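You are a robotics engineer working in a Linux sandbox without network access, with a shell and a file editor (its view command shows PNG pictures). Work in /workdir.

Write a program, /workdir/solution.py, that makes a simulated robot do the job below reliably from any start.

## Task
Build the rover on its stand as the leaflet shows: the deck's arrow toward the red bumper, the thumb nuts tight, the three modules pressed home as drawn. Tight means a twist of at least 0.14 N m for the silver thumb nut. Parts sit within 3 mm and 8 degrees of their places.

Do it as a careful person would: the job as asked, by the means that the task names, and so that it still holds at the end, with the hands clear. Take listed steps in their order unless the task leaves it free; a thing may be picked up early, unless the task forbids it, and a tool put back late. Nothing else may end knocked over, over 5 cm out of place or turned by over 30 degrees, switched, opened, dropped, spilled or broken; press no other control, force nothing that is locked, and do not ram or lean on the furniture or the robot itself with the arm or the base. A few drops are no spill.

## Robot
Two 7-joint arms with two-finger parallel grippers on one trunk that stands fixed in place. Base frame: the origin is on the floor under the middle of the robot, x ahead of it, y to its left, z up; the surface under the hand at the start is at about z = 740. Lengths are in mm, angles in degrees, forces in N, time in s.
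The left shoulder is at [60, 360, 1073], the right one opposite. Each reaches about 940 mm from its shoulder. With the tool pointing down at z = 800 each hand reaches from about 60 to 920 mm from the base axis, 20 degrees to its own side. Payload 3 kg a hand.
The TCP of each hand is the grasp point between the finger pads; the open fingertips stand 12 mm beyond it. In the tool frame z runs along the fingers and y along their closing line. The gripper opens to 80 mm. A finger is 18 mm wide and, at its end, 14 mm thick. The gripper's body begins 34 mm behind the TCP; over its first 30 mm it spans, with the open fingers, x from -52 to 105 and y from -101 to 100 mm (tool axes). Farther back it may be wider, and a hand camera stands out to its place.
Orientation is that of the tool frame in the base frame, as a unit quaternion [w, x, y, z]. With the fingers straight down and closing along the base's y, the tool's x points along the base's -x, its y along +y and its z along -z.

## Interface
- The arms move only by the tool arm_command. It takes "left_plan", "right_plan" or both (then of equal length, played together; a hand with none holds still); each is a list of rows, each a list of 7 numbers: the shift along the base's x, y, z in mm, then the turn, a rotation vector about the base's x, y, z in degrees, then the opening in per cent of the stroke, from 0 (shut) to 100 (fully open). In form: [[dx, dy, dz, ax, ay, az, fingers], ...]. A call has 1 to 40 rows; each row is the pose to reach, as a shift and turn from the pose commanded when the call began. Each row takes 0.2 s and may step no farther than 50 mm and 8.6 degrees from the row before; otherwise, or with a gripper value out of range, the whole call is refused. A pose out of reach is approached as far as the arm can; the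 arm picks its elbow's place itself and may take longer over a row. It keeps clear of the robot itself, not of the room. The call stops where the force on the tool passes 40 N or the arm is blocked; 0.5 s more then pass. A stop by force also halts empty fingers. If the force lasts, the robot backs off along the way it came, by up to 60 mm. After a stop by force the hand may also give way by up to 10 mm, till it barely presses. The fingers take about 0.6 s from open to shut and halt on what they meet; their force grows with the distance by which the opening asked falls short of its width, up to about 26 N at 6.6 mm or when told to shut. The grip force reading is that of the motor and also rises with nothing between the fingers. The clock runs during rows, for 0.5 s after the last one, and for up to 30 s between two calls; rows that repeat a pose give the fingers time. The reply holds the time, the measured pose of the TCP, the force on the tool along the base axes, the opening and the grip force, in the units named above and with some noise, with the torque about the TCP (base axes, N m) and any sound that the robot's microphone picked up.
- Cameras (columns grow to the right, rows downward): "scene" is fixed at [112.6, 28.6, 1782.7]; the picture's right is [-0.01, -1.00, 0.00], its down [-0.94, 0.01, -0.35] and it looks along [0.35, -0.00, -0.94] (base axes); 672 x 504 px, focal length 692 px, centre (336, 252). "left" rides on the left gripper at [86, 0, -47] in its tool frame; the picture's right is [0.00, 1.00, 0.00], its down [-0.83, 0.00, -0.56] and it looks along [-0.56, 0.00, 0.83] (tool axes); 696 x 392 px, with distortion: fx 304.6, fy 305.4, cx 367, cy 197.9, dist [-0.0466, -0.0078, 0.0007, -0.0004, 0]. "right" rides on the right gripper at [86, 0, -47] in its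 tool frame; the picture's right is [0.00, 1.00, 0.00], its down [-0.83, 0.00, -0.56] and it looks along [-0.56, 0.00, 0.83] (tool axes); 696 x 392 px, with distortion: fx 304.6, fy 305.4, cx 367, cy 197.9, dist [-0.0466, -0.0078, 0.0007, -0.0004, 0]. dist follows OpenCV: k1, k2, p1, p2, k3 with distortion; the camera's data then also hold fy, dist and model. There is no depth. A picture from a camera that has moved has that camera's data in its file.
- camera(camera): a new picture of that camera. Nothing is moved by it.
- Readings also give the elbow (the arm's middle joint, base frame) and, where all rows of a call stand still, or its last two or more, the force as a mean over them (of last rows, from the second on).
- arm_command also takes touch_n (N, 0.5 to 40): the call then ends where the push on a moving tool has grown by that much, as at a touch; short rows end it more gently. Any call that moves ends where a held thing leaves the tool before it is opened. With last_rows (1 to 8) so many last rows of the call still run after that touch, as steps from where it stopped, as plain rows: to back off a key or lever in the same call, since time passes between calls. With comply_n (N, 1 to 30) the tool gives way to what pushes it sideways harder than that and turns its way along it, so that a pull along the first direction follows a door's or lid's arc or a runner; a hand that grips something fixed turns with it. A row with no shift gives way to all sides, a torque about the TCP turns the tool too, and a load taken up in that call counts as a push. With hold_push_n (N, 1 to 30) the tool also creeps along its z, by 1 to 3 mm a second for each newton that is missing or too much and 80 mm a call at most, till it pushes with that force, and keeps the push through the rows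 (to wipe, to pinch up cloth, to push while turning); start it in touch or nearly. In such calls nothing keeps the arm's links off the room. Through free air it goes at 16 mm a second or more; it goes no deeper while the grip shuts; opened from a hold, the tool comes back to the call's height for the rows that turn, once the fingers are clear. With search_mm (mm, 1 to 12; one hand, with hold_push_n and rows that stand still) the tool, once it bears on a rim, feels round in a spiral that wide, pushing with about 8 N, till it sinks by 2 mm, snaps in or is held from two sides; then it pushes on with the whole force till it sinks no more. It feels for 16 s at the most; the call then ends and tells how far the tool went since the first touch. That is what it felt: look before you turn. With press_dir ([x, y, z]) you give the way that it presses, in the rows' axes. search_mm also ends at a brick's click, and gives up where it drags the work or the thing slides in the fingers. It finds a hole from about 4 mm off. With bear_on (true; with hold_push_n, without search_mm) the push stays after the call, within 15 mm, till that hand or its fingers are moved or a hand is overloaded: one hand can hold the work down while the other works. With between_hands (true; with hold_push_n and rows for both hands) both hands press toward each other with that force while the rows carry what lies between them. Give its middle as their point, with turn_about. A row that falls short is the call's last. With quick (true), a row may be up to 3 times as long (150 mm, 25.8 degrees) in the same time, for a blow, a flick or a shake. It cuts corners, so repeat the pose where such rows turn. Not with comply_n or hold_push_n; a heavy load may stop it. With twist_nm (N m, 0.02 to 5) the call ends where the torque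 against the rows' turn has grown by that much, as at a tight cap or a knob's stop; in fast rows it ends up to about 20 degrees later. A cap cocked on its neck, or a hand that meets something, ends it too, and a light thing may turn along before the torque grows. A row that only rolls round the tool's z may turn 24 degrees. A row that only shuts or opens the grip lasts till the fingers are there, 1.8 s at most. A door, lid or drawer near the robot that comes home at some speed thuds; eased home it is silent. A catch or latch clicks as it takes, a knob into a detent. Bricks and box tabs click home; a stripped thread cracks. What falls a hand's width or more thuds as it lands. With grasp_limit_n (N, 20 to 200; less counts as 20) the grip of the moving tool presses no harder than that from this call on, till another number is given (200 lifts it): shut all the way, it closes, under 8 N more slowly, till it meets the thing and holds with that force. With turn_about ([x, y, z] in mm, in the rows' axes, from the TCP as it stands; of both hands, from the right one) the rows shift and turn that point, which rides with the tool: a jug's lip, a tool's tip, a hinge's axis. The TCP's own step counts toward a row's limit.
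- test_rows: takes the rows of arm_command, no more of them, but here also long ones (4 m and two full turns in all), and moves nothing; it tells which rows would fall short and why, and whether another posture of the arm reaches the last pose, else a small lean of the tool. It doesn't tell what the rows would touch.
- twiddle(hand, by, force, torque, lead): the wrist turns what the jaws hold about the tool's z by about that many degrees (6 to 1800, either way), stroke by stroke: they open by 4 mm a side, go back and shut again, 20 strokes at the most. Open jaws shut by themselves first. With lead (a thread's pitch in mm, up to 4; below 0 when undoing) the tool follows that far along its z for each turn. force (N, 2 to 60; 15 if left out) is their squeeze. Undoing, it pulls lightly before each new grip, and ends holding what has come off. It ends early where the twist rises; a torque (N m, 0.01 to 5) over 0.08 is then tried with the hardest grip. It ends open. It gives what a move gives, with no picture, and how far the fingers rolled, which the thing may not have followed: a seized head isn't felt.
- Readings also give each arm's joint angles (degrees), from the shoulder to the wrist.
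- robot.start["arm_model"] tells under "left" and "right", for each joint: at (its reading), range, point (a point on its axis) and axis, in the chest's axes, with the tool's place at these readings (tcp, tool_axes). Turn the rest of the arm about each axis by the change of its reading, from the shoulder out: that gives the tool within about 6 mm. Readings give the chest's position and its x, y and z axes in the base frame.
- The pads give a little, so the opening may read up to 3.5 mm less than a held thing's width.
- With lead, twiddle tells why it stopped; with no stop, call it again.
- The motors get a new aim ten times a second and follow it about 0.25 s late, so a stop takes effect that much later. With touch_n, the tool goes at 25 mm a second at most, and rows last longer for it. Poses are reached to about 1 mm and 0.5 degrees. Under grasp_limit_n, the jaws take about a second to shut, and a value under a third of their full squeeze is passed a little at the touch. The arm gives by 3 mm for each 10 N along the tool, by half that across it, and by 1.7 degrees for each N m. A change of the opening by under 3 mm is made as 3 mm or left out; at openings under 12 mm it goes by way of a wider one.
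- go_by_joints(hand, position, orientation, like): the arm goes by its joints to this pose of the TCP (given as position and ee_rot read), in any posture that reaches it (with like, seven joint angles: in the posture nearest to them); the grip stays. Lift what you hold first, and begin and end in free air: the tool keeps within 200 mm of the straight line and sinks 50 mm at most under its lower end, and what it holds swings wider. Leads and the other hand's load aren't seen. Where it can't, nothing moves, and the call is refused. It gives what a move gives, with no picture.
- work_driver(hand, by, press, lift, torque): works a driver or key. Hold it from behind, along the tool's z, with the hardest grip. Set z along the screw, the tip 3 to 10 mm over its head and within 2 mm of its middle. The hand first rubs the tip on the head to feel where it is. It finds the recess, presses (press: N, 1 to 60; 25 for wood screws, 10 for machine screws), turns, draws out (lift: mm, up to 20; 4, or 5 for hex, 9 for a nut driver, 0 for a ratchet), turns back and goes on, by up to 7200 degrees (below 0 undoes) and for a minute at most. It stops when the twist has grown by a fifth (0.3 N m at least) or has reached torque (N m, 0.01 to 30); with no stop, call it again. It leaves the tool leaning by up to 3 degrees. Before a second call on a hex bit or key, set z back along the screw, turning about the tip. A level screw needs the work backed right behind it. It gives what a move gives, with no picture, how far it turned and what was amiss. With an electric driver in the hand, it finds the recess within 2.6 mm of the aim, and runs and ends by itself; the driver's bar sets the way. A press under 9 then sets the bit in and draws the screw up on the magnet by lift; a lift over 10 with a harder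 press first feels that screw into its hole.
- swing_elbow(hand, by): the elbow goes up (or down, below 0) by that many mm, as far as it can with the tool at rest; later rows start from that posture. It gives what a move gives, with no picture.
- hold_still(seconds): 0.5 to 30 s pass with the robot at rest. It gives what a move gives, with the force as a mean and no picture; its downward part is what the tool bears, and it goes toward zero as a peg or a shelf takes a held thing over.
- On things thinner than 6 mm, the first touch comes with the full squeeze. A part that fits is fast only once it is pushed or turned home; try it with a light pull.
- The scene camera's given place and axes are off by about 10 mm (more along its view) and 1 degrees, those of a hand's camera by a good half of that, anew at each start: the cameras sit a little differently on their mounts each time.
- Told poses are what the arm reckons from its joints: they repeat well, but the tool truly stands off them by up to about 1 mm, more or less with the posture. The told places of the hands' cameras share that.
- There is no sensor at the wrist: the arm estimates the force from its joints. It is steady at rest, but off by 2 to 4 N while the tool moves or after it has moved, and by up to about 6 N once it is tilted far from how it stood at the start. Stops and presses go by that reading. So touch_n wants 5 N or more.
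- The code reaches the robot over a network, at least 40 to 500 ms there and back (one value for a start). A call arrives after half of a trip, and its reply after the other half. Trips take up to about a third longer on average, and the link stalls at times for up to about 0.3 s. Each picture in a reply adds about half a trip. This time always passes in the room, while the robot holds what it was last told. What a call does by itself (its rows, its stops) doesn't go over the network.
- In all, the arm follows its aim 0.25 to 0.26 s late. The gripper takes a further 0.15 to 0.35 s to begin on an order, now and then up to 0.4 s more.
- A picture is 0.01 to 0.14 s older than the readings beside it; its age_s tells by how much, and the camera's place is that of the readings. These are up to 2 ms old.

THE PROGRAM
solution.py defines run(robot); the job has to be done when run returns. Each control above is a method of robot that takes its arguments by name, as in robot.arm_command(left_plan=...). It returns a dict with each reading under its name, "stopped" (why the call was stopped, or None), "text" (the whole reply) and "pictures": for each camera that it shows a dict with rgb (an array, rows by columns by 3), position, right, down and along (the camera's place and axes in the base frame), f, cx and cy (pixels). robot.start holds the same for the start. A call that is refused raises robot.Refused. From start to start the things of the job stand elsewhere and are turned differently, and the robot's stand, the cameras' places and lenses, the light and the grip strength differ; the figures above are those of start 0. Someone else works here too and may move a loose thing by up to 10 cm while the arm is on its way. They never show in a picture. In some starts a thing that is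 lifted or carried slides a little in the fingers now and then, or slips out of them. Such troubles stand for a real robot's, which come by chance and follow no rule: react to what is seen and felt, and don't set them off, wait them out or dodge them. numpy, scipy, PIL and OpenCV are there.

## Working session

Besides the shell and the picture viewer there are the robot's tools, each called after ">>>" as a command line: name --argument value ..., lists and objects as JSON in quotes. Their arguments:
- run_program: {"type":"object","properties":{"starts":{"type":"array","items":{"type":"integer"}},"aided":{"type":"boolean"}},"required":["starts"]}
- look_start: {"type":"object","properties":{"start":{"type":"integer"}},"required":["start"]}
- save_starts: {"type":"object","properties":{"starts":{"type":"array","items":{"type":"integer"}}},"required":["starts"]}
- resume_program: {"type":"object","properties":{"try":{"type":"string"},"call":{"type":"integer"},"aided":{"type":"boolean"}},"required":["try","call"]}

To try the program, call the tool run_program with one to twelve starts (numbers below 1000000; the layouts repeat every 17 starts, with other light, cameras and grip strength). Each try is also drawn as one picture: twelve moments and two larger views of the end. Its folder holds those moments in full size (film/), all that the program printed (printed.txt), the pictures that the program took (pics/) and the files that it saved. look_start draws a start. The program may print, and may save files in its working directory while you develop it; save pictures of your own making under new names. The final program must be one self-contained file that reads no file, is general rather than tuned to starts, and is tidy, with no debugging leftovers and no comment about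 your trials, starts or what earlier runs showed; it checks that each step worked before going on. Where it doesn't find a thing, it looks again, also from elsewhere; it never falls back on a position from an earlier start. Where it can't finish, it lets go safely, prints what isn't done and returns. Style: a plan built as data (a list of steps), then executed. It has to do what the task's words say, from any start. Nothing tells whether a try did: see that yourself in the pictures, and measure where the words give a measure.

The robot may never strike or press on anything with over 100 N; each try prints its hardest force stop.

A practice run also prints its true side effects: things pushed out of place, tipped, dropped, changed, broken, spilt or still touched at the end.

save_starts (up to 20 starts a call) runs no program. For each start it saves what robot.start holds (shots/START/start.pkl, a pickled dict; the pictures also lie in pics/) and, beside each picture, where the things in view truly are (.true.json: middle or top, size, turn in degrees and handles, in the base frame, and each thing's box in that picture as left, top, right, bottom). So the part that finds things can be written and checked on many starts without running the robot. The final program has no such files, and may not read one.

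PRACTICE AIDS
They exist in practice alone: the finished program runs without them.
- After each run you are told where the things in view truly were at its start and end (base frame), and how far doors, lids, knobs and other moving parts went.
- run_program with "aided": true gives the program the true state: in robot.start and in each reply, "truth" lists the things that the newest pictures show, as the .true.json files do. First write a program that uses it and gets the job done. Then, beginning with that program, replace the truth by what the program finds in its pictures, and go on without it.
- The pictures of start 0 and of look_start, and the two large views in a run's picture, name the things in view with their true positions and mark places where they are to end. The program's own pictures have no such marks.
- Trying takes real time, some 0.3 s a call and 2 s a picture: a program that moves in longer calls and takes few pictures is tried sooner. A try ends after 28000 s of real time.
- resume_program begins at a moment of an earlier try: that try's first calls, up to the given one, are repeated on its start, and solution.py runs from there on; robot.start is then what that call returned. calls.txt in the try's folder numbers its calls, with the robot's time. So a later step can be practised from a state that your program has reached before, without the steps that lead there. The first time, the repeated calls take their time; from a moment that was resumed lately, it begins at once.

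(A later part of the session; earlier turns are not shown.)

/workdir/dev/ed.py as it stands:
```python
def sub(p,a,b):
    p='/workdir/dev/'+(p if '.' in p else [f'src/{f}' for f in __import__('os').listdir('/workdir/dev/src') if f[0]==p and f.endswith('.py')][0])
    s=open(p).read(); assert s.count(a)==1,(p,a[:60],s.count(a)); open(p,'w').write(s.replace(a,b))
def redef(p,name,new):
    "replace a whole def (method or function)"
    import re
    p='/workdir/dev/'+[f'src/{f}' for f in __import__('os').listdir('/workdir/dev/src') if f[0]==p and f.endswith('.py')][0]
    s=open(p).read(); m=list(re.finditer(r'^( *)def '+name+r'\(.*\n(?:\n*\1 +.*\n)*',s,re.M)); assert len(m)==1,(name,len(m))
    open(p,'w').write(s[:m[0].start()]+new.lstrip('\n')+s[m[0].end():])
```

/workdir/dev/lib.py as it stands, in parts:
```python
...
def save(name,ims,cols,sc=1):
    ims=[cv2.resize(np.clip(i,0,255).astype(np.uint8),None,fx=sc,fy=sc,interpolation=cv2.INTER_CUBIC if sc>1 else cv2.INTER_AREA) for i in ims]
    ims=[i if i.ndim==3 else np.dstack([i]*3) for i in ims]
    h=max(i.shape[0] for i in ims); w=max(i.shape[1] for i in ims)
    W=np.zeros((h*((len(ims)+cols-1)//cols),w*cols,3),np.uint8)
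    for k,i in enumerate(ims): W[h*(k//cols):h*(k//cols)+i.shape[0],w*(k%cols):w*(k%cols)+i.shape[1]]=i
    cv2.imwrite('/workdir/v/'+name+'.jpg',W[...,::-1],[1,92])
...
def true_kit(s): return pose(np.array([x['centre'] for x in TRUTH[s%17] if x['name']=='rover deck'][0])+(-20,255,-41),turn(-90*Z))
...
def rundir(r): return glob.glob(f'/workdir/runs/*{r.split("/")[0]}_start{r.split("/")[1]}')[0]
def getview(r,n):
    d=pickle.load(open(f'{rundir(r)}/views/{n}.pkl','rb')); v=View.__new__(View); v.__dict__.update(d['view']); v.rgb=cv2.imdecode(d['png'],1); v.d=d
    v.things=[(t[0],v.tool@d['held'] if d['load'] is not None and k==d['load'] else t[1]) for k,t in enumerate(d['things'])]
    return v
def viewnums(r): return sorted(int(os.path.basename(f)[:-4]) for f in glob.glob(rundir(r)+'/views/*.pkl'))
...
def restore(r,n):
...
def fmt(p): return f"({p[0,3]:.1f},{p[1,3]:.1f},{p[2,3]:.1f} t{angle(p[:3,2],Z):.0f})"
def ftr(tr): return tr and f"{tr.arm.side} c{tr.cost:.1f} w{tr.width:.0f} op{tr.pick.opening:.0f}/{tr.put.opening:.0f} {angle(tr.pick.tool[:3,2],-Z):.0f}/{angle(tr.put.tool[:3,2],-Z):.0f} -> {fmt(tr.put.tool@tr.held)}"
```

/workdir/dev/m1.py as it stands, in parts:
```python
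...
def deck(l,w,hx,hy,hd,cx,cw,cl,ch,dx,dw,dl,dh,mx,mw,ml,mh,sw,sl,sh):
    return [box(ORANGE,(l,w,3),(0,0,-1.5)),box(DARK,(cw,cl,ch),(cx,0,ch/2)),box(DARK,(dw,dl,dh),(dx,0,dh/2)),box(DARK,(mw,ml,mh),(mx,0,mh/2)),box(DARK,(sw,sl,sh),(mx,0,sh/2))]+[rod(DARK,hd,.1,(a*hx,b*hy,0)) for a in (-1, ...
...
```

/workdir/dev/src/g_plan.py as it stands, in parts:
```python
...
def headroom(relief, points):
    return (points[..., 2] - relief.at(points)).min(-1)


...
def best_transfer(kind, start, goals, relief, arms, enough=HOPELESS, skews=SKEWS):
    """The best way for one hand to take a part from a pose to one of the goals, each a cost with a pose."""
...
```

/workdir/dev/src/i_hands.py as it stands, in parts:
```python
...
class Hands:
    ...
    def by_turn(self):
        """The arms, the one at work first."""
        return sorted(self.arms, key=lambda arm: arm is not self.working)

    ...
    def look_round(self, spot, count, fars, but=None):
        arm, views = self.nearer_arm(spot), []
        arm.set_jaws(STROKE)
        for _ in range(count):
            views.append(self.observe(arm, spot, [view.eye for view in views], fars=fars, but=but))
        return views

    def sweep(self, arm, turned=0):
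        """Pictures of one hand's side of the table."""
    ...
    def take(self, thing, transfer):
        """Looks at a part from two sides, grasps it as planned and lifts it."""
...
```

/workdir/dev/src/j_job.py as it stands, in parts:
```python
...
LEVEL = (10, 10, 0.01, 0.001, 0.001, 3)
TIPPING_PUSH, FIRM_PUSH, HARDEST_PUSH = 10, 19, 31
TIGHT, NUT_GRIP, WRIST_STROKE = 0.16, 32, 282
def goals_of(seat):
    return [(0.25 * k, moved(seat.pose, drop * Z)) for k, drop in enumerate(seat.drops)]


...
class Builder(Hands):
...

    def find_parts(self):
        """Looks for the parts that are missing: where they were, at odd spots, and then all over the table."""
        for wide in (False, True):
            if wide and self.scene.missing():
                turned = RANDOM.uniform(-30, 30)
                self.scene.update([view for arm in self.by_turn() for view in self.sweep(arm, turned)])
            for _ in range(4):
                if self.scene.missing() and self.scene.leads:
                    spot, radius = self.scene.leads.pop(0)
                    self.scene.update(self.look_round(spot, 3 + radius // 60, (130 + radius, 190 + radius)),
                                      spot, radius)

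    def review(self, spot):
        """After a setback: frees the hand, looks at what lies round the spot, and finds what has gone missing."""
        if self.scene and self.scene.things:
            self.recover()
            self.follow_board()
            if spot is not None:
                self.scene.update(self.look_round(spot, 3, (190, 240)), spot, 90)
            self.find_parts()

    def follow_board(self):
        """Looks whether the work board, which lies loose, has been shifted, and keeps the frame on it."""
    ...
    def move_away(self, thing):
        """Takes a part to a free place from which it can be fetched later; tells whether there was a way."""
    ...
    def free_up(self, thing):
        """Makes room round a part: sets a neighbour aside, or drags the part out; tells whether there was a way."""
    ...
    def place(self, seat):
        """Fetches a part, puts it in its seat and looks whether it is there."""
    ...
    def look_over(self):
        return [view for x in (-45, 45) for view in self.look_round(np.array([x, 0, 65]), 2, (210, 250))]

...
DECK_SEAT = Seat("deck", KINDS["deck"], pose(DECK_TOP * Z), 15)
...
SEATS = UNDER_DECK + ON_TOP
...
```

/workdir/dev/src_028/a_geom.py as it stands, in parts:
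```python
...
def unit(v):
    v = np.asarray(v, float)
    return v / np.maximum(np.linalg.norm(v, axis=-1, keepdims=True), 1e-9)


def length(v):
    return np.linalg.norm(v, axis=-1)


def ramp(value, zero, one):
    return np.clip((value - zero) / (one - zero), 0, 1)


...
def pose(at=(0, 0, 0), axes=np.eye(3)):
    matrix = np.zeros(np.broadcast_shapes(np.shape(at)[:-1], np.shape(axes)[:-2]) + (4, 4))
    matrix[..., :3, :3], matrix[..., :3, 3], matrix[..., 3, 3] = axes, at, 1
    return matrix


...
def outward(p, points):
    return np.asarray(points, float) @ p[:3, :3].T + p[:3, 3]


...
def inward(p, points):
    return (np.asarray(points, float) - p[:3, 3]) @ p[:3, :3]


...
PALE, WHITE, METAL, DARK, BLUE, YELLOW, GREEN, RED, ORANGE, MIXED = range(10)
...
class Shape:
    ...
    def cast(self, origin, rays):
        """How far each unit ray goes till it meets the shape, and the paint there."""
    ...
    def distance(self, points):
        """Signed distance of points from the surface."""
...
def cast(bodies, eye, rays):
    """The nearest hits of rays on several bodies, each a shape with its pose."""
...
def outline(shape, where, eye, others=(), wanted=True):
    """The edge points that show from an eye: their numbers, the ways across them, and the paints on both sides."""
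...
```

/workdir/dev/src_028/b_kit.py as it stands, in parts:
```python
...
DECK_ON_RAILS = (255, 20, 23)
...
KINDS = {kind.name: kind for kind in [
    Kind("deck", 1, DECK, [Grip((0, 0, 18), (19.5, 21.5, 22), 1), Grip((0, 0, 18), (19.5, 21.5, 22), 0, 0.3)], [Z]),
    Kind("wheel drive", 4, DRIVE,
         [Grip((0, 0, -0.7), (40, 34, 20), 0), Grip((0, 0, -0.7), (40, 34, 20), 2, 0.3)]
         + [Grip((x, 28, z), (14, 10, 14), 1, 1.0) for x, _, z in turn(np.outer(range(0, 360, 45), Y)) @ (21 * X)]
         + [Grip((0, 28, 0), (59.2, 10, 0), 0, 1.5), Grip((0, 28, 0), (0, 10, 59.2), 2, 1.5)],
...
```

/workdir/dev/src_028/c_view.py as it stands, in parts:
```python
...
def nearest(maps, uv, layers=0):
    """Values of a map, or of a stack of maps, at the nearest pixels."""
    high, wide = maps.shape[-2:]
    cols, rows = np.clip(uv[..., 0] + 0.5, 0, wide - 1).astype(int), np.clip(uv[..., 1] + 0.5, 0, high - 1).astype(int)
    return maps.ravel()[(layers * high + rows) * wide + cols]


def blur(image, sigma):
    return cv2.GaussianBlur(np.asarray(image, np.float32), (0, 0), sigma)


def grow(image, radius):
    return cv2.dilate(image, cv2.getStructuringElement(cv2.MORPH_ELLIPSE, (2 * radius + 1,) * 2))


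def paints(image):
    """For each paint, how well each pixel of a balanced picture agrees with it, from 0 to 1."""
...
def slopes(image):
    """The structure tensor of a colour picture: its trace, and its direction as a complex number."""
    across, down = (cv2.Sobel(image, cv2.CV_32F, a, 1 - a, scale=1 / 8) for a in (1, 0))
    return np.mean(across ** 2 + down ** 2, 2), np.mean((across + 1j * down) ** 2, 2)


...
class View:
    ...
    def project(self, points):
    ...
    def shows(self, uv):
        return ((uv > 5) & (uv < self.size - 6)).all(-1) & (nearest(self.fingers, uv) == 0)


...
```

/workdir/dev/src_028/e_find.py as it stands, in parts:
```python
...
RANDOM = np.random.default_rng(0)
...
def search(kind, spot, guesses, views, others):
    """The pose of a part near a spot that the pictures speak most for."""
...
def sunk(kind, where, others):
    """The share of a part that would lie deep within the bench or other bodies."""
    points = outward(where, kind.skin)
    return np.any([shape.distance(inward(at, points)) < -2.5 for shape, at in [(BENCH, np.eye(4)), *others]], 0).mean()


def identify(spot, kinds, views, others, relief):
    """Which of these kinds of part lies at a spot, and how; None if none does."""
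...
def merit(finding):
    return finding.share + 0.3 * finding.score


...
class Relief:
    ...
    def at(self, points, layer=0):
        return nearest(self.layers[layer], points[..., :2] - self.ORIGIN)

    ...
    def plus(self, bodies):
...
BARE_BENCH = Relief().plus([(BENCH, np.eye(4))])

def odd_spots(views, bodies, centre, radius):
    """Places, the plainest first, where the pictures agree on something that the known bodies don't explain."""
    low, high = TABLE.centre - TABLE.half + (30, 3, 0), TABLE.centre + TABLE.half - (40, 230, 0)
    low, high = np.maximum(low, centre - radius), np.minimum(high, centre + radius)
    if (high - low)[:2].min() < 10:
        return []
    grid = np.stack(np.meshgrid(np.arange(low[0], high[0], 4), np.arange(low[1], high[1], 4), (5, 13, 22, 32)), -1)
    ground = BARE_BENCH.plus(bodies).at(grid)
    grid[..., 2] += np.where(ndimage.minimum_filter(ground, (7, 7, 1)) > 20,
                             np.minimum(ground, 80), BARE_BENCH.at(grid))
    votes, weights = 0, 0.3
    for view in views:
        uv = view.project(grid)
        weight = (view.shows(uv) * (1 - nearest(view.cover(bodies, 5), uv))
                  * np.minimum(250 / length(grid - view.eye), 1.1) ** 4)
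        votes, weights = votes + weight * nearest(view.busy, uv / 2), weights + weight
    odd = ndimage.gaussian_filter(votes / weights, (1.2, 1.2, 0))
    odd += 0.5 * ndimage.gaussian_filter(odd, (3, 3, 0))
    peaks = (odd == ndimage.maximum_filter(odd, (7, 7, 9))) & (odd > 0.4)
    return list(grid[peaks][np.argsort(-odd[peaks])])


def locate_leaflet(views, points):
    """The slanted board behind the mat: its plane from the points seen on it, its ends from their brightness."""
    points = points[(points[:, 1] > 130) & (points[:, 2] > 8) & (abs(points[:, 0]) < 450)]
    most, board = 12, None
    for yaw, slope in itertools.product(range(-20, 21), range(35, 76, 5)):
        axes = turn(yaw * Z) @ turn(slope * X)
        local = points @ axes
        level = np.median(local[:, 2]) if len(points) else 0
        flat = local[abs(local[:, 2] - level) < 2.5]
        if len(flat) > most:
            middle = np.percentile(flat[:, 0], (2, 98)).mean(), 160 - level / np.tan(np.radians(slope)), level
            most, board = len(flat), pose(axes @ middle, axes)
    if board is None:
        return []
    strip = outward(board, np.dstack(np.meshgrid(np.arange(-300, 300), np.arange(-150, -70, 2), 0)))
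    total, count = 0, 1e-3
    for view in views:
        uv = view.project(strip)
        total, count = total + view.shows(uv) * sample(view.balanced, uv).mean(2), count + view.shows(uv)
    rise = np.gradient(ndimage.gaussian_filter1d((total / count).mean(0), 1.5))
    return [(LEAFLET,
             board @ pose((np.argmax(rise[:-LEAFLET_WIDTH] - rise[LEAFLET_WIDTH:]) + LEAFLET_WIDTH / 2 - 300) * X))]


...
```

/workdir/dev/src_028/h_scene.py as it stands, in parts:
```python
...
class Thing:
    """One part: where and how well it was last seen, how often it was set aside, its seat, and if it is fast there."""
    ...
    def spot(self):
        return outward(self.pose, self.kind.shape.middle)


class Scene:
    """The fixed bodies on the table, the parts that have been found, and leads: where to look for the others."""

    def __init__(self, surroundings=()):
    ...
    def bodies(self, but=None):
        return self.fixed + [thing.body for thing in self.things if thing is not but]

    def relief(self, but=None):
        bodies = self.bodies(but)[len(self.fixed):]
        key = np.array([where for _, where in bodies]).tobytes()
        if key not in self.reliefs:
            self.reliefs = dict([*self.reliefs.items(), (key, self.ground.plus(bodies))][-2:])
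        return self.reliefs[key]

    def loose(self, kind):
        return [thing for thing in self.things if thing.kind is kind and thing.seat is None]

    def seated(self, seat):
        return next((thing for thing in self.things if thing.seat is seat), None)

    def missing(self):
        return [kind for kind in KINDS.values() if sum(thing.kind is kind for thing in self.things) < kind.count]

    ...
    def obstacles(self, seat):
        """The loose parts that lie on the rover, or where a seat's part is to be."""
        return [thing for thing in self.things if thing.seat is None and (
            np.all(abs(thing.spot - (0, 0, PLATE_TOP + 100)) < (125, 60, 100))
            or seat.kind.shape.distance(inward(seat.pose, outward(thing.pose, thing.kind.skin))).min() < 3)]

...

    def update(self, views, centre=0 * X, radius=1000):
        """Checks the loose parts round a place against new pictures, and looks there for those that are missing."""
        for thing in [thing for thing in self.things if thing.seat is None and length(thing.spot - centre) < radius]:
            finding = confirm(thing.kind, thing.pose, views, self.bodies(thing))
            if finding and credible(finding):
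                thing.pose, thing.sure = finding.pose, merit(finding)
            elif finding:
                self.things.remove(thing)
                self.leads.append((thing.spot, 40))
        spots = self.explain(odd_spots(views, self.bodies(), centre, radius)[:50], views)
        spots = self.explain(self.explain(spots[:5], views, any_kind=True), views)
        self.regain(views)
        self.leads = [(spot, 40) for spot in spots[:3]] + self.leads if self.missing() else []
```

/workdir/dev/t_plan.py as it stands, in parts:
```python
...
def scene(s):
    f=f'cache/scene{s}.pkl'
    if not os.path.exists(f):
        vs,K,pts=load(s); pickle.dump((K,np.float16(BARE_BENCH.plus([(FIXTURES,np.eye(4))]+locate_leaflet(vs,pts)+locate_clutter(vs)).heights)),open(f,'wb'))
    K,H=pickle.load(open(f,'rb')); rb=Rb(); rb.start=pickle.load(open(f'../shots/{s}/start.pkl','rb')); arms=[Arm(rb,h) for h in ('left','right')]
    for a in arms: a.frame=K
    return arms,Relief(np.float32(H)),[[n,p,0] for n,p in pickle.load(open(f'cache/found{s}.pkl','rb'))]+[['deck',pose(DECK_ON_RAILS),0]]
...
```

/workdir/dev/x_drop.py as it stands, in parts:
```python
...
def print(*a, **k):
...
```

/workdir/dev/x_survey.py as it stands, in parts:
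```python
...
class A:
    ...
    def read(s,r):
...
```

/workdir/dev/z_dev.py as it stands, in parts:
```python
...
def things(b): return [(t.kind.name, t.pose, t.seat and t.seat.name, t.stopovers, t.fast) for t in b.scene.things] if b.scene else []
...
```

```bash
cd /workdir/dev; sed -n 110,135p src/c_view.py; grep -n "^def cast" -A16 src/a_geom.py; grep -n "^def outline" -A14 src/*.py | cut -d- -f3-; python - <<'E'
from lib import *
import re
for f in sorted(glob.glob('/workdir/runs/0[12]?_start*/log.txt')):
    L=open(f).read().split('\n'); s=int(f.split('start')[1].split('/')[0]); K=true_kit(s)
    for i,l in enumerate(L):
        if ' TAKE ' in l: take=l
        if 'NOTE' in l and 'left the tool' in l and not any('DROP' in x for x in L[i-6:i]):
            m=re.search(r'\. (\w+) . \d+ (\[.*?\])',L[i-1]); p=inward(K,np.array(eval(m[2]))); q=np.array(eval(re.search(r'\((\S+) t',take)[1]))
            print(take.split()[2][:5],m[1][0],p.round().astype(int),int(length((p-q)[:2])),end=' | ')
E
python vw.py 300 6 27/242:356,359,362:31,2,60,90:x 27/244:565,568,571:-45,10,48,90:x 27/249:579,582,585:218,14,30,90:x 27/254:884,887,890:54,30,54,90:x
```

```text
    @cached_property
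    def fingers(self):
        return self.cover([(FINGER, self.tool @ finger) for finger in finger_poses(self.opening)], 4)

    @cached_property
    def busy(self):
        """At half size: how much each pixel is coloured, or amid corners and curves."""
        image = blur(self.balanced, 0.7)
        power, direction = slopes(image)
        corners = blur(power, 3) - np.hypot(blur(direction.real, 3), blur(direction.imag, 3))
        coloured = paints(image[::2, ::2])[[BLUE, YELLOW, GREEN, RED]].max(0)
        return np.float16(np.maximum(ramp(np.sqrt(abs(corners[::2, ::2])), 1.5, 6), coloured))

    def shows(self, uv):
        return ((uv > 5) & (uv < self.size - 6)).all(-1) & (nearest(self.fingers, uv) == 0)


def locate_kit(views):
    """The kit's rough pose, by sliding its pattern of colours over a map of the table, and how well it fits."""
    cell, reach = 4, 460
    xs, ys = np.arange(100 - reach, 950 + reach, cell), np.arange(-600 - reach, 600 + reach, cell)
    grid = np.stack([*np.meshgrid(xs, ys, indexing="ij"), np.zeros((len(xs), len(ys)))], -1)
    tops = [(p + at, n, a, c) for shape, at in ((FIXTURES, 0), (DECK, DECK_ON_RAILS))
            for p, n, a, c in [shape.faces(3)]]
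    points, normals, areas, colours = (np.concatenate(column) for column in zip(*tops))
    layers = []
247:def cast(bodies, eye, rays):
248-    """The nearest hits of rays on several bodies, each a shape with its pose."""
249-    depth, paint = np.full(len(rays), np.inf), np.full(len(rays), PALE)
250-    for shape, where in bodies:
251-        far, colour = shape.cast(inward(where, eye), rays @ where[:3, :3])
252-        depth, paint = np.minimum(far, depth), np.where(far < depth, colour, paint)
253-    return depth, paint
254-
255-
256-def outline(shape, where, eye, others=(), wanted=True):
257-    """The edge points that show from an eye: their numbers, the ways across them, and the paints on both sides."""
258-    points, tangents, normals, _ = shape.edges
259-    rays = unit(points - inward(where, eye))
260-    index = np.flatnonzero(wanted & (abs(np.sum(rays * normals, 1)) < 0.088) & (abs(np.sum(rays * tangents, 1)) < 0.95))
261-    across = unit(np.cross(rays[index], tangents[index])) @ where[:3, :3].T
262-    sights = outward(where, points[index]) - eye
263-    beside = unit(np.concatenate([sights + shift * across for shift in (0, -0.35, 0.35)]))
src/a_geom.py:256:def outline(shape, where, eye, others=(), wanted=True):
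    """The edge points that show from an eye: their numbers, the ways across them, and the paints on both sides."""
    points, tangents, normals, _ = shape.edges
    rays = unit(points - inward(where, eye))
    index = np.flatnonzero(wanted & (abs(np.sum(rays * normals, 1)) < 0.088) & (abs(np.sum(rays * tangents, 1)) < 0.95))
    across = unit(np.cross(rays[index], tangents[index])) @ where[:3, :3].T
    sights = outward(where, points[index]) - eye
    beside = unit(np.concatenate([sights + shift * across for shift in (0, -0.35, 0.35)]))
    depth, paint = (column.reshape(3, -1) for column in cast([(shape, where), *others], eye, beside))
    shown = depth[0] > length(sights) - 0.8 - 4 * length(normals[index])
    shown &= (paint[1] != paint[2]) | (paint[1] == WHITE) | (paint[1] == METAL)
    return index[shown], across[shown], paint[1:].T[shown]
wheel a [-154   -6  140] 14 | wheel g [-303   72  158] 13 | space a [ -69 -176   49] 2 | space a [ -90 -178   55] 479 | wheel a [-114 -107  145] 22 | wheel a [-358 -108  136] 24 | wheel a [-194 -116  141] 6 | deck a [255  19 139] 1 | batte g [-164 -147  137] 37 | batte a [-166 -151  113] 1 | space a [ 79 106 124] 0 | range g [-341 -124   83] 3 | deck a [254  19 142] 1 | range g [290 -56 125] 226 | wheel a [125  82 199] 69 | motor a [414 -40  78] 14 | wheel g [-205  120  139] 17 | wheel a [-333 -128   58] 10 | space g [265 172 124] 16 | wheel a [-370    2   60] 10 | space g [156 -60 134] 28 | thumb g [  30 -176   84] 72 | motor a [112  97  94] 15 | space a [-136 -190  108] 0 | thumb g [-68 -73 131] 63 | range g [ -94 -151  159] 473 | range a [   7 -169   48] 4 | contr a [ 454 -120  127] 1 | wheel a [-397 -112  136] 10 | wheel a [-272  -34   88] 12 | wheel a [-187   16  122] 6 | range g [296 -64 128] 121 | thumb g [-13 -97 159] 75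 | thumb g [-16 -76 159] 26 | wheel a [ 71 -20 126] 11 | motor a [226 -65 151] 0 | motor a [-124 -172   49] 13 | range g [109  93 148] 163 | range g [ 79  84 153] 63 | range g [ -66 -128  149] 299 | batte g [  2   0 137] 112 | motor g [-169 -153  126] 60 | wheel a [-137    4  152] 25 | thumb g [  40 -109  151] 87 | wheel a [-193 -116   80] 6 | contr a [ -68 -163   84] 181 | 
```

View /workdir/v/a.jpg

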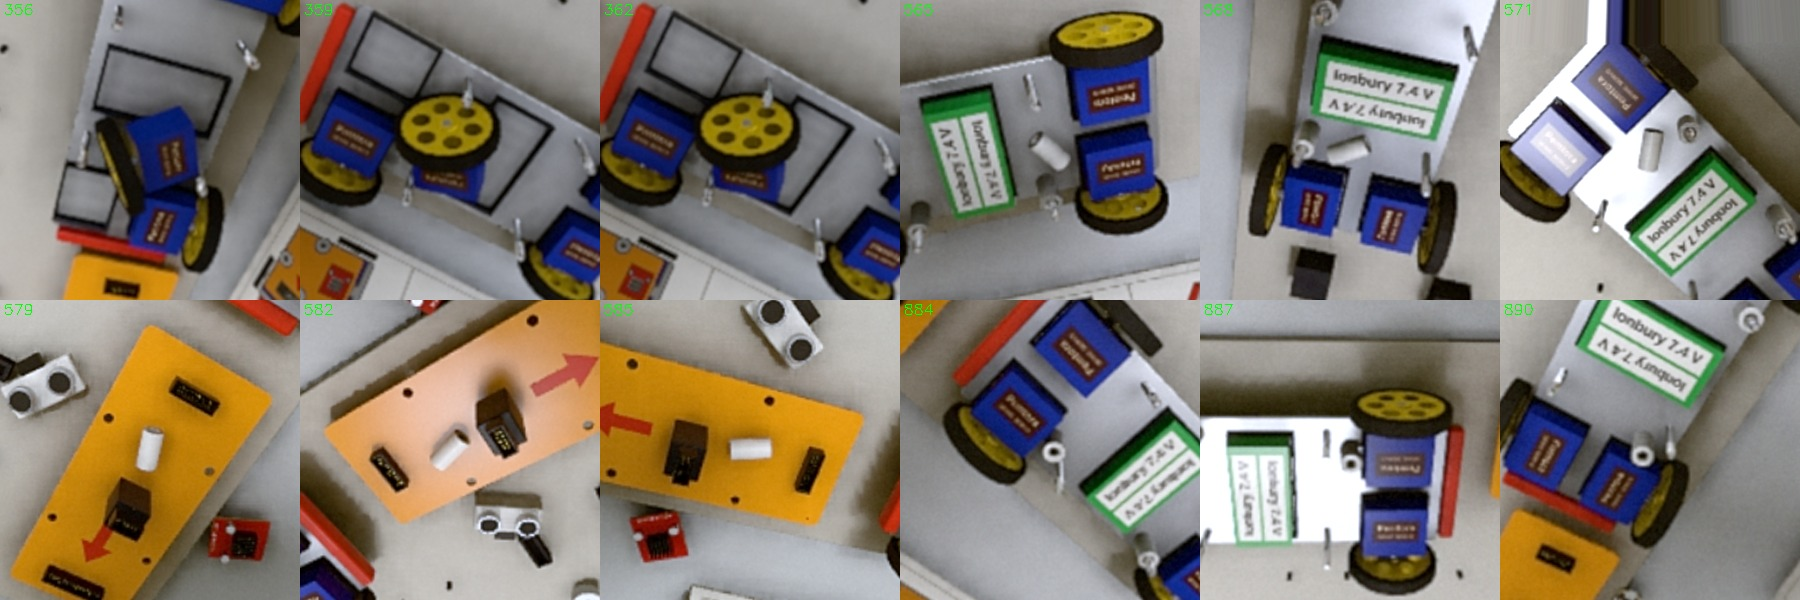

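```bash
cd /workdir/dev; cat /tmp/dry_old_a.txt /tmp/dry_old_b.txt | cut -c1-60 | wc -l; grep -n "def edges" -A22 src/a_geom.py | head -30; grep -n "^CHASSIS\|^FIXTURES\|^BOARD\|^DECK =\|^RAILS\|^SHADE\|^BENCH" -A1 src/b_kit.py | cut -c1-150
cat > t_perch.py <<'E'
from lib import *
import lib
CASES=[('27/242',344,365,'wheel drive',(31,2,67)),('27/244',556,577,'spacer',(-45,10,48)),('27/249',570,591,'spacer',(218,14,29)),('27/254',875,896,'spacer',(54,27,54))]
def setup(r,a,b):
    ck=max(int(os.path.basename(f)[2:-4]) for f in glob.glob(rundir(r)+'/ck*.pkl') if int(os.path.basename(f)[2:-4])<=a)
    B=restore(r,ck); vs=[getview(r,n) for n in viewnums(r) if a<=n<=b]
    B.scene.things=[]
    for n,p,seat,*_ in vs[-1].d['things']:
        t=Thing(KINDS[n],p); t.seat=next((s for s in SEATS if s.name==seat),None); B.scene.things.append(t)
    return B,vs
def perched_spots(views, bodies, dbg=False):
    grid = np.stack(np.meshgrid(np.arange(-130., 370, 3), np.arange(-66, 70, 3), (6, 13, 24)), -1)
    ground = ndimage.minimum_filter(BARE_BENCH.plus(bodies).at(grid), (3, 3, 1))
    grid[..., 2] += ground
    points, votes, weights = grid[ground > 20], 0, 0.3
    for view in views:
        uv, lines = view.project(points), np.zeros(view.rgb.shape[:2], np.uint8)
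        for shape, where in bodies:
            edges = outward(where, shape.edges[0][outline(shape, where, view.eye, bodies)[0]])
            cols, rows = np.clip(np.rint(view.project(edges)), 0, view.size - 1).astype(int).T
            lines[rows, cols] = 1
        image = blur(view.balanced, 0.7)
        extra = blur(ramp(np.sqrt(slopes(image)[0]), 3, 10) * (1 - grow(lines, 3)), 2)
        depth, behind = cast(bodies, view.eye, unit(points - view.eye))
        weight = view.shows(uv) * (depth > length(points - view.eye)) * np.minimum(250 / length(points - view.eye), 1.1) ** 4
        votes = votes + weight * (np.isin(behind, PLAIN) * nearest(extra, uv) + 1 - nearest(paints(image), uv, behind))
        weights = weights + weight
    odd = np.zeros(ground.shape)
    odd[ground > 20] = votes / weights
    odd = ndimage.gaussian_filter(odd, (1.3, 1.3, 0))
    peaks = (odd == ndimage.maximum_filter(odd, (7, 7, 9))) & (odd > 0.15)
    return list(grid[peaks][np.argsort(-odd[peaks])]), -np.sort(-odd[peaks]), odd
PLAIN=(PALE,ORANGE)
if __name__=='__main__':
    ims=[]
    for r,a,b,k,p in CASES:
        B,vs=setup(r,a,b); t0=time.time(); bodies=B.scene.bodies()
        S,o,odd=perched_spots(vs[-5:],bodies); d=length(np.array(S)-p)
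        print(r,f'{time.time()-t0:.1f}s',len(S),'rank',d.argmin(),d.min().round(),o[:10]); ims.append(odd.max(2)[::-1]*400)
        t0=time.time(); f=identify(S[d.argmin()],[KINDS[k]],vs[-5:],bodies,B.scene.relief()); print('  ',f and (round(f.score,2),round(f.share,2),fmt(f.pose)),f'{time.time()-t0:.1f}s')
    save('a',ims,2,4)
E
python t_perch.py
```

```text
4
216:    def edges(self):
217-        bare = self.distance(self.wires[0]) > -0.01
218-        return [column[bare] for column in self.wires]
219-
220-    @cached_property
221-    def rims(self):
222-        """For each solid, points whose hull it is."""
223-        points, _, normals, index = self.wires
224-        return [points[(index == i) & ~normals.any(1)] for i in range(len(self.solids))]
225-
226-    def faces(self, step):
227-        """Points, normals, areas and paints on the bare surface."""
228-        rows = []
229-        for solid in self.solids:
230-            for k, s in itertools.product(range(3) if solid.axis < 0 else [solid.axis], (-1, 1)):
231-                normal, u, v = s * np.eye(3)[k], np.eye(3)[k - 1], np.eye(3)[k - 2]
232-                us, vs = spaced(solid.half[k - 1], step), spaced(solid.half[k - 2], step)
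233-                area = 4 * solid.half[k - 1] * solid.half[k - 2] / len(us) / len(vs)
234-                rows += [(solid.centre + (normal + a * u + b * v) * solid.half, normal, area, solid.paint)
235-                         for a in us for b in vs if solid.axis < 0 or a * a + b * b < 1]
236-            if solid.axis >= 0:
237-                k = solid.axis
238-                around, along = ring(solid, step)[0], spaced(solid.half[k], step)
16:BENCH = Shape([TABLE, MAT], step=6)
17:SHADE = Shape([box(DARK, (256, 128, 1), (0, 0, MAT_TOP))])
18-LEAFLET = Shape([box(MIXED, (LEAFLET_WIDTH + 10, 330, 6), (0, 0, 0))], step=10)
19:CHASSIS = Shape(
20-    [box(PALE, (232, 92, 3), (0, 0, 40.5)), box(RED, (10, 79, 9), (120, 0, PLATE_TOP))]
--
24:BOARD = Shape(
25-    [box(DARK, (130, 70, 31), (0, 0, 23.5)), box(YELLOW, (85, 14, 0.1), (328, -183, MAT_TOP))]
--
29:FIXTURES = Shape(CHASSIS.solids + BOARD.solids, step=3)
30:RAILS = Shape([box(DARK, (9.8, 69.7, 12), (x, 20, MAT_TOP + 6)) for x in (195, 315)], step=3)
31-
--
38:DECK = Shape([box(ORANGE, (199.4, 85.6, 3), (0, 0, -1.5)), box(DARK, (19.5, 21.5, 29.6), (0, 0, 14.8)),
39-              box(DARK, (9, 18.6, 39), (0, 0, 19.5)), box(DARK, (9, 44, 9), (80, 0, 4.5)),
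27/242 0.9s 24 rank 2 20.0 [1.41 1.29 1.26 1.14 0.69 0.55 0.53 0.49 0.38 0.29]
   (np.float64(1.09), np.float64(0.77), '(27.4,9.5,63.9 t22)') 0.9s
27/244 1.2s 24 rank 0 5.0 [0.78 0.59 0.54 0.51 0.47 0.47 0.44 0.44 0.43 0.42]
   (np.float64(0.55), np.float64(0.87), '(-44.6,10.5,48.5 t91)') 0.8s
27/249 1.3s 33 rank 0 3.0 [1.53 1.   0.97 0.78 0.51 0.5  0.44 0.44 0.43 0.42]
   (np.float64(1.31), np.float64(0.76), '(217.7,13.6,29.7 t90)') 0.5s
27/254 1.1s 28 rank 0 7.0 [0.84 0.48 0.44 0.41 0.4  0.39 0.38 0.38 0.38 0.37]
   (np.float64(0.8), np.float64(0.8), '(54.5,25.6,53.9 t1)') 0.3s
```

View /workdir/v/a.jpg

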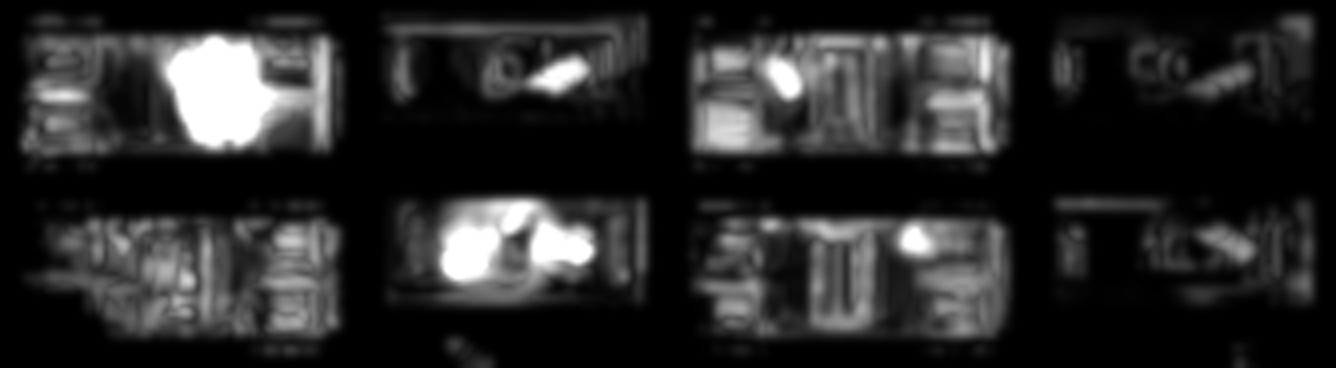

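```bash
cd /workdir/dev; cat > t_perch2.py <<'E'
from t_perch import *
import re
n=0
for d in sorted(glob.glob('/workdir/runs/026_start*')):
    r='26/'+d.split('start')[1]; L=open(d+'/log.txt').read()
    st={int(m[2]):int(m[1]) for m in re.finditer(r'#(\d+) STEP (\d+)',L)}
    for k in (12,28):
        nums=[x for x in viewnums(r) if x>st[k]][:4]
        B,vs=setup(r,nums[0],nums[-1]); bodies=B.scene.bodies(); S,o,_=perched_spots(vs,bodies)
        for s,v in list(zip(S,o))[:6]:
            if v<0.45: break
            for name in ('spacer','thumb nut','controller','range sensor','motor driver'):
                n+=1; f=identify(s,[KINDS[name]],vs,bodies,B.scene.relief())
                if f: print(r,k,round(v,2),name,round(f.score,2),round(f.share,2),fmt(f.pose),'sunk',round(sunk(f.kind,f.pose,bodies),2),'gap',round(headroom(B.scene.relief(),outward(f.pose,f.kind.skin)),1),flush=True)
print(n)
E
timeout 570 python t_perch2.py
```

```text
26/214 12 0.56 spacer 0.59 0.65 (213.4,-21.2,40.8 t37) sunk 0.0 gap 4.1
26/218 12 0.66 controller 1.31 0.53 (83.6,0.5,25.9 t77) sunk 0.06 gap -46.8
26/218 28 0.47 spacer 0.39 1.0 (110.9,-42.0,21.6 t20) sunk 0.0 gap -60.5
26/219 12 0.46 spacer 0.55 0.71 (45.4,-39.3,27.5 t22) sunk 0.03 gap -51.7
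26/219 28 0.62 range sensor 0.73 0.59 (109.3,9.0,16.7 t66) sunk 0.04 gap -68.4
570
```

```bash
cd /workdir/dev; python - <<'E'
from ed import *
sub('e','''def locate_leaflet(''','''def foreign_looks(view, points, bodies):
    """For points over known bodies: whether a view shows them, and how much paints and edges there don't belong."""
    uv, image, lines = view.project(points), blur(view.balanced, 0.7), np.zeros(view.rgb.shape[:2], np.uint8)
    for shape, where in bodies:
        edges = outward(where, shape.edges[0][outline(shape, where, view.eye, bodies)[0]])
        cols, rows = np.clip(np.rint(view.project(edges)), 0, view.size - 1).astype(int).T
        lines[rows, cols] = 1
    other_edges = blur(ramp(np.sqrt(slopes(image)[0]), 3, 10) * (1 - grow(lines, 3)), 2)
    depth, behind = cast(bodies, view.eye, unit(points - view.eye))
    return (view.shows(uv) & (depth > length(points - view.eye)),
            np.isin(behind, (PALE, ORANGE)) * nearest(other_edges, uv) + 1 - nearest(paints(image), uv, behind))


def perched_spots(views, bodies):
    """Like odd_spots, but on top of the chassis, of the deck and of what stands on them."""
    grid = np.stack(np.meshgrid(np.arange(-130.0, 370, 3), np.arange(-66, 70, 3), (6, 13, 24)), -1)
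    ground = ndimage.minimum_filter(BARE_BENCH.plus(bodies).at(grid), (3, 3, 1))
    grid[..., 2] += ground
    points, votes, weights, odd = grid[ground > 20], 0, 0.3, np.zeros(ground.shape)
    for view in views:
        shown, foreign = foreign_looks(view, points, bodies)
        weight = shown * np.minimum(250 / length(points - view.eye), 1.1) ** 4
        votes, weights = votes + weight * foreign, weights + weight
    odd[ground > 20] = votes / weights
    return plainest(grid, ndimage.gaussian_filter(odd, (1.3, 1.3, 0)))


def locate_leaflet(''')
sub('e','''    odd += 0.5 * ndimage.gaussian_filter(odd, (3, 3, 0))
    peaks = (odd == ndimage.maximum_filter(odd, (7, 7, 9))) & (odd > 0.4)
    return list(grid[peaks][np.argsort(-odd[peaks])])
''','''    return plainest(grid, odd + 0.5 * ndimage.gaussian_filter(odd, (3, 3, 0)))
''')
sub('e','''def odd_spots(''','''def plainest(grid, odd):
    """The points of a grid at which the oddness has a peak, the highest first."""
    peaks = (odd == ndimage.maximum_filter(odd, (7, 7, 9))) & (odd > 0.4)
    return list(grid[peaks][np.argsort(-odd[peaks])])


def odd_spots(''')
sub('h','''    def update(self, views''','''    def explain_tops(self, views):
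        """Looks for the missing parts on top of the chassis and the deck."""
        for spot in perched_spots(views, self.bodies())[:8]:
            finding = self.missing() and identify(spot, self.missing(), views, self.bodies(), self.relief())
            if finding:
                thing = Thing(finding.kind, finding.pose, merit(finding))
                if length(thing.spot - spot) < thing.kind.shape.radius + 5 and thing.spot[2] > spot[2] - 20:
                    self.things.append(thing)

    def update(self, views''')
sub('h','''        return outward(self.pose, self.kind.shape.middle)
''','''        return outward(self.pose, self.kind.shape.middle)

    def lies_on(self, other):
        plumb_line = self.spot - np.outer(range(0, 30, 2), Z)
        return other is not self and other.kind.shape.distance(inward(other.pose, plumb_line)).min() < 0
''')
sub('h','''        """The loose parts that lie on the rover, or where a seat's part is to be."""''','''        """The loose parts that lie on the rover, on a part for a seat, or where that part is to be."""''')
sub('h','''            or seat.kind.shape.distance(''','''            or any(map(thing.lies_on, self.loose(seat.kind)))
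            or seat.kind.shape.distance(''')
redef('j','find_parts','''    def find_parts(self):
        """Looks for the parts that are missing: where they were, on the rover, and then all over the table."""
        for look in (self.follow_leads, self.search_tops, self.search_table, self.follow_leads):
            if self.scene.missing():
                look()

    def follow_leads(self):
        for _ in range(4):
            if self.scene.missing() and self.scene.leads:
                spot, radius = self.scene.leads.pop(0)
                self.scene.update(self.look_round(spot, 3 + radius // 60, (130 + radius, 190 + radius)), spot, radius)

    def search_tops(self):
        """Looks whether a part that was lost has fallen onto the chassis or the deck."""
        for spots in (OVER_CHASSIS, DECK_ON_RAILS + np.outer((-40, 40), X)):
            if self.scene.missing() and self.scene.once_lost and self.scene.relief().at(spots).min() > 20:
                self.scene.explain_tops([view for spot in spots for view in self.look_round(spot, 3, (190, 240))])

    def search_table(self):
        turned = RANDOM.uniform(-30, 30)
        self.scene.update([view for arm in self.by_turn() for view in self.sweep(arm, turned)])
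''')
sub('j','''for x in (-45, 45) for view in self.look_round(np.array([x, 0, 65]), 2, (210, 250))]''','''for spot in OVER_CHASSIS for view in self.look_round(spot, 2, (210, 250))]''')
sub('j','''TIPPING_PUSH, FIRM_PUSH,''','''OVER_CHASSIS = np.array([(-45, 0, 65), (45, 0, 65)])
TIPPING_PUSH, FIRM_PUSH,''')
E
bash build.sh; python lint.py; grep -n "def find_parts" -B2 -A6 src/j_job.py | head -12; ./L 27/241 2330 3075 | grep -E "TAKE|PRINT|push|REANCHOR|DROP|STEP|heard" | cut -c1-120 | head -40; python vw.py 400 4 27/241:2345,2400,2490,2845,2870,3050,3070,3200
```

```text
2419 ../solution.py

63-        self.scene.update(views)
64-
65:    def find_parts(self):
66-        """Looks for the parts that are missing: where they were, on the rover, and then all over the table."""
67-        for look in (self.follow_leads, self.search_tops, self.search_table, self.follow_leads):
68-            if self.scene.missing():
69-                look()
70-
71-    def follow_leads(self):
#2332 STEP 22 place the controller sim 4406 real 5694 cpu 568
#2332 TAKE controller (444.3,-121.3,9.8 t2) right c0.1 w21 op35/35 2/0 -> (80.0,0.0,80.4 t0)
#2360  push snap False above 9.9 F [-2.2 -1.7 20.4]
#2376  push snap False above 9.9 F [-2.   0.  22.6]
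#2390  push snap False above 10.1 F [-2.7 -0.7 21.9]
#2405  push snap False above 10.0 F [-4.  -0.6 23.2]
#2421  push snap False above 9.9 F [-5.  -1.2 24.1]
#2438  push snap False above 10.0 F [-2.9 -5.8 25.4]
#2455  push snap False above 9.8 F [-5.  -0.9 25.8]
#2472  push snap False above 9.8 F [-6.6 -1.5 26.4]
#2490  push snap False above 9.8 F [-6.3 -4.5 31. ]
#2491 PRINT place the controller: the controller didn't go into its socket
#2521 TAKE controller (150.1,-164.1,17.3 t0) right c0.1 w21 op35/35 0/0 -> (80.0,0.0,80.4 t0)
#2544  push snap False above 12.3 F [-6.6 -3.1 20.8]
#2555  push snap False above 12.2 F [-3.3 -0.2 22.7]
#2566  push snap False above 11.9 F [-6.8 -0.2 22.1]
#2578  push snap False above 11.9 F [-6.1 -2.6 23.8]
#2592  push snap False above 11.7 F [-5.1  1.2 26.6]
#2605  push snap False above 12.0 F [-2.9 -1.  25.3]
#2619  push snap False above 11.7 F [-6.8 -0.4 26.6]
#2634  push snap False above 11.7 F [-5.2 -1.1 26.6]
#2650  push snap False above 11.9 F [-7.3 -3.5 27.7]
#2651 PRINT place the controller: the controller didn't go into its socket
#2681 TAKE controller (149.8,-163.8,17.3 t0) right c0.1 w21 op35/35 0/0 -> (80.0,0.0,80.4 t0)
#2705  push snap False above 11.6 F [-8.1  2.8 20. ]
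#2721  push snap False above 7.6 F [-4.  -1.7 20.7]
#2741  push snap False above 7.5 F [-4.  -2.8 21.2]
#2762  push snap False above 7.6 F [-5.1 -1.8 24.7]
#2783  push snap False above 7.5 F [-6.  -3.2 23.9]
#2804  push snap False above 7.4 F [-5.2 -5.  24.5]
#2821  push snap False above 6.9 F [-5.6 -7.2 26.5]
#2840  push snap False above 7.4 F [-6.5 -2.2 27. ]
#2853 PRINT place the controller: the controller sits badly in the fingers
#2874 TAKE controller (150.9,-164.0,17.3 t0) right c0.1 w21 op35/35 0/0 -> (80.0,0.0,80.4 t0)
#2907  push snap False above 6.3 F [-5.  -5.5 20.6]
#2928  push snap False above 6.4 F [-5.5 -8.6 21.8]
#2944  push snap False above 6.9 F [-9.  -4.6 22.4]
#2965  push snap False above 5.8 F [-4.  -7.2 22.7]
#2986  push snap False above 7.0 F [-7.  -4.4 23.8]
#3007  push snap False above 5.8 F [-5.7 -8.9 24.3]
```

View /workdir/v/a.jpg

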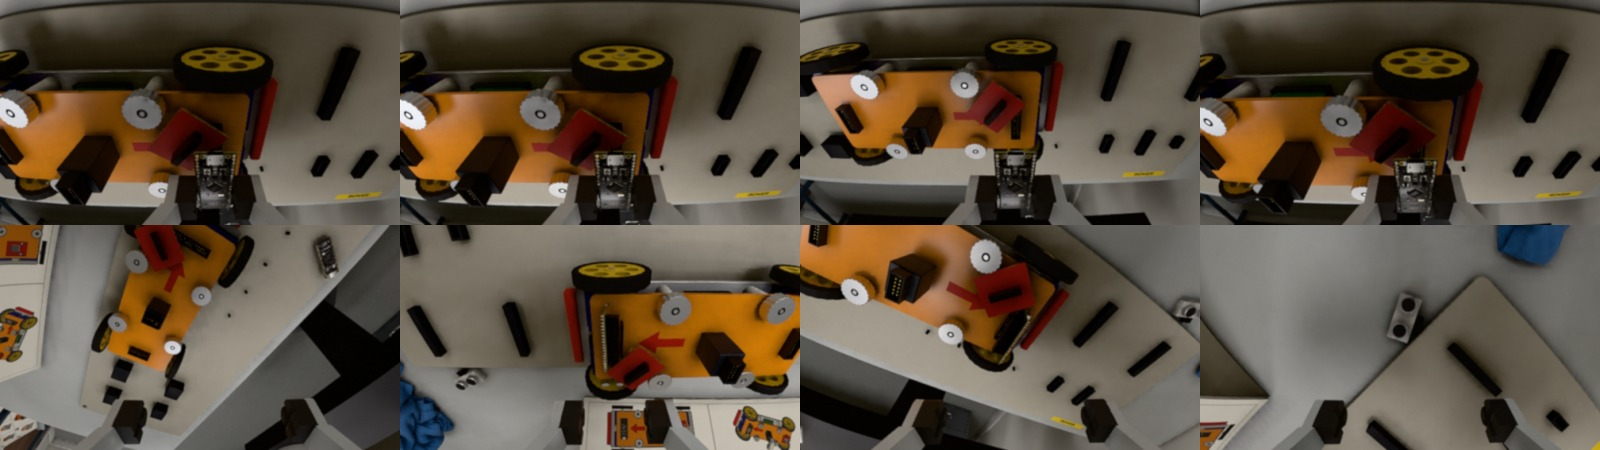

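```bash
cd /workdir/dev; cat > t_perch3.py <<'E'
from t_perch import *
from dry import Dry
for r,a,b,seat in [('27/242',344,365,3),('27/244',556,577,8),('27/249',570,591,8),('27/254',875,896,8),('27/241',2505,2521,14)]:
    B,vs=setup(r,a,b); n=len(B.scene.things); m=[k.name for k in B.scene.missing()]; B.scene.explain_tops(vs[-6:])
    print(r,m,[(t.kind.name,fmt(t.pose)) for t in B.scene.things[n:]],'obst',[t.kind.name for t in B.scene.obstacles(SEATS[seat])],[t.kind.name for t in B.scene.obstacles(DECK_SEAT)])
    B.__class__=Dry; B.out=[]; B.rng=np.random.default_rng(0)
    for x in B.arms: x.look=lambda:None
    for t in B.scene.things[n:]:
        s=next(s for s in SEATS if s.kind is t.kind and not B.scene.seated(s))
        print('   direct',ftr(best_transfer(t.kind,t.pose,goals_of(s),B.scene.relief(t),B.arms)),'| away',B.move_away(t) or B.free_up(t),B.out,flush=True)
E
timeout 560 python t_perch3.py; cat /tmp/dry_old_?.txt | wc -l
```

```text
27/242 ['wheel drive'] [('wheel drive', '(27.4,9.4,64.0 t23)')] obst ['wheel drive'] ['wheel drive']
   direct left c1.5 w10 op24/24 23/0 -> (84.0,-26.0,52.7 t0) | away True ['[whe(27,9,t23) l6.9 23/26 t26]']
27/244 ['spacer'] [('spacer', '(-44.7,10.5,48.5 t88)')] obst ['spacer'] ['spacer']
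   direct None | away True ['DRAG spa(-44.7,10.5,48.5 t88) [  3. -10.   0.]']
27/249 ['spacer'] [('spacer', '(217.7,13.6,29.6 t90)')] obst [] ['spacer']
   direct None | away True ['[spa(218,14,t90) r9.5 6/0 t90]']
27/254 ['thumb nut', 'spacer'] [('spacer', '(54.5,25.6,53.7 t1)')] obst ['spacer'] ['spacer']
   direct None | away True ['DRAG spa(54.5,25.6,53.7 t1) [-15. -26.   0.]']
27/241 [] [] obst [] []
17
```

```bash
cd /workdir/dev; grep -n "motor driver" ../runs/027_start241/log.txt | grep -E "identify|DROP|PRINT|TAKE" | cut -d: -f2- | cut -c1-110 | tail -9; cat > t_perch4.py <<'E'
from t_perch import *
from dry import Dry
for r,a,b in [('27/244',556,577),('27/254',875,896)]:
    B,vs=setup(r,a,b); n=len(B.scene.things); B.scene.explain_tops(vs[-6:]); t=B.scene.things[-1]; print(t.pose[:3,2])
    B.__class__=Dry; B.out=[]; B.rng=np.random.default_rng(0)
    for x in B.arms: x.look=lambda:None
    s=next(s for s in SEATS if s.kind is t.kind and not B.scene.seated(s))
    for o in B.scene.loose(t.kind)[:-1]: B.scene.things.remove(o)
    try: B.place(s)
    except Setback as e: print(e)
    print(r,B.out,flush=True)
E
timeout 560 python t_perch4.py
```

```text
#840 TAKE motor driver (210.0,109.3,9.7 t32) right c2.6 w40 op54/54 6/38 -> (150.0,-165.0,17.6 t0)
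#856 DROP motor driver (173.4,39.9,111.3 t30)
#1641   identify [186.   74.   73.7] motor driver 1.77/0.52 (230.1,59.3,32.3 t156)
#1641 TAKE motor driver (230.1,59.3,32.3 t156) right c9.2 w40 op54/54 17/8 -> (-230.0,-165.0,17.0 t180)
#1648 PRINT place the deck: the motor driver isn't where it was
#1756 TAKE motor driver (230.7,60.2,31.6 t156) right c9.9 w40 op54/54 21/65 -> (130.1,-164.7,17.7 t70)
#1764 PRINT place the deck: the motor driver isn't where it was
#1790   identify [220.9  66.1  40. ] motor driver 1.63/0.58 (225.2,55.4,31.9 t153)
#3767 PRINT Not done: place the controller, press the controller, place the motor driver, press the motor driv
[ 0.57 -0.82 -0.02]
no spacer lies where a hand can take it
27/244 ['DRAG spa(-44.7,10.5,48.4 t91) [ -0. -20.   0.]', 'DRAG spa(-44.7,-9.5,48.4 t91) [ 3. 10.  0.]', 'DRAG spa(-42.1,0.2,48.4 t91) [  3. -10.   0.]', 'DRAG spa(-39.5,-9.5,48.4 t91) [ -0. -20.   0.]', '[spa(-40,-29,t91) r12.0 2/0 t90]']
[-0.    0.02  1.  ]
27/254 ['DRAG spa(54.6,25.6,53.6 t1) [ -8. -29.   0.]']
```

```bash
cd /workdir/dev; (timeout 570 python dry.py "range(0,17,2)" > /tmp/dry_new_a.txt 2>&1 &  timeout 570 python dry.py "range(1,17,2)" > /tmp/dry_new_b.txt 2>&1; wait); python - <<'E'
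import re
def rd(t):
    d={}
    for x in 'ab':
        for l in open(f'/tmp/dry_{t}_{x}.txt'):
            if l[0].isdigit(): d[int(l.split()[0])]=(l.count('['),l.count('DRAG'),'FAILED' in l, [float(c) for p in l.split('; ') if '[' not in p for c in re.findall(r' [lr](\d+\.\d)',p)])
            else: print(l[:150])
    return d
o,n=rd('old'),rd('new')
for k in sorted(o): print(k,o[k],n.get(k))
E
```

```text
0 (5, 0, False, [4.6]) (5, 0, False, [4.6])
1 (2, 0, False, [5.8]) (3, 0, False, [5.8])
2 (7, 0, False, [5.1]) (7, 0, False, [5.1])
3 (9, 0, False, [4.2]) (9, 0, False, [4.1])
4 (6, 0, False, [4.2]) (6, 0, False, [4.2])
5 (3, 0, False, [4.1]) (3, 0, False, [4.3])
6 (3, 0, False, []) (3, 0, False, [3.6])
7 (4, 0, False, [4.3]) (4, 0, False, [4.2])
8 (3, 0, False, [3.6]) (3, 0, False, [3.6])
9 (2, 0, False, [4.4]) (3, 0, False, [3.6])
10 (3, 0, False, []) (3, 0, False, [])
11 (0, 0, False, [4.3]) (0, 0, False, [4.3])
12 (7, 0, False, [3.5]) None
13 (2, 0, False, [4.3]) (2, 0, False, [4.3])
14 (3, 0, False, [3.5]) None
15 (2, 0, False, [4.4]) (2, 0, False, [4.6])
16 (4, 0, False, [4.7]) None
```

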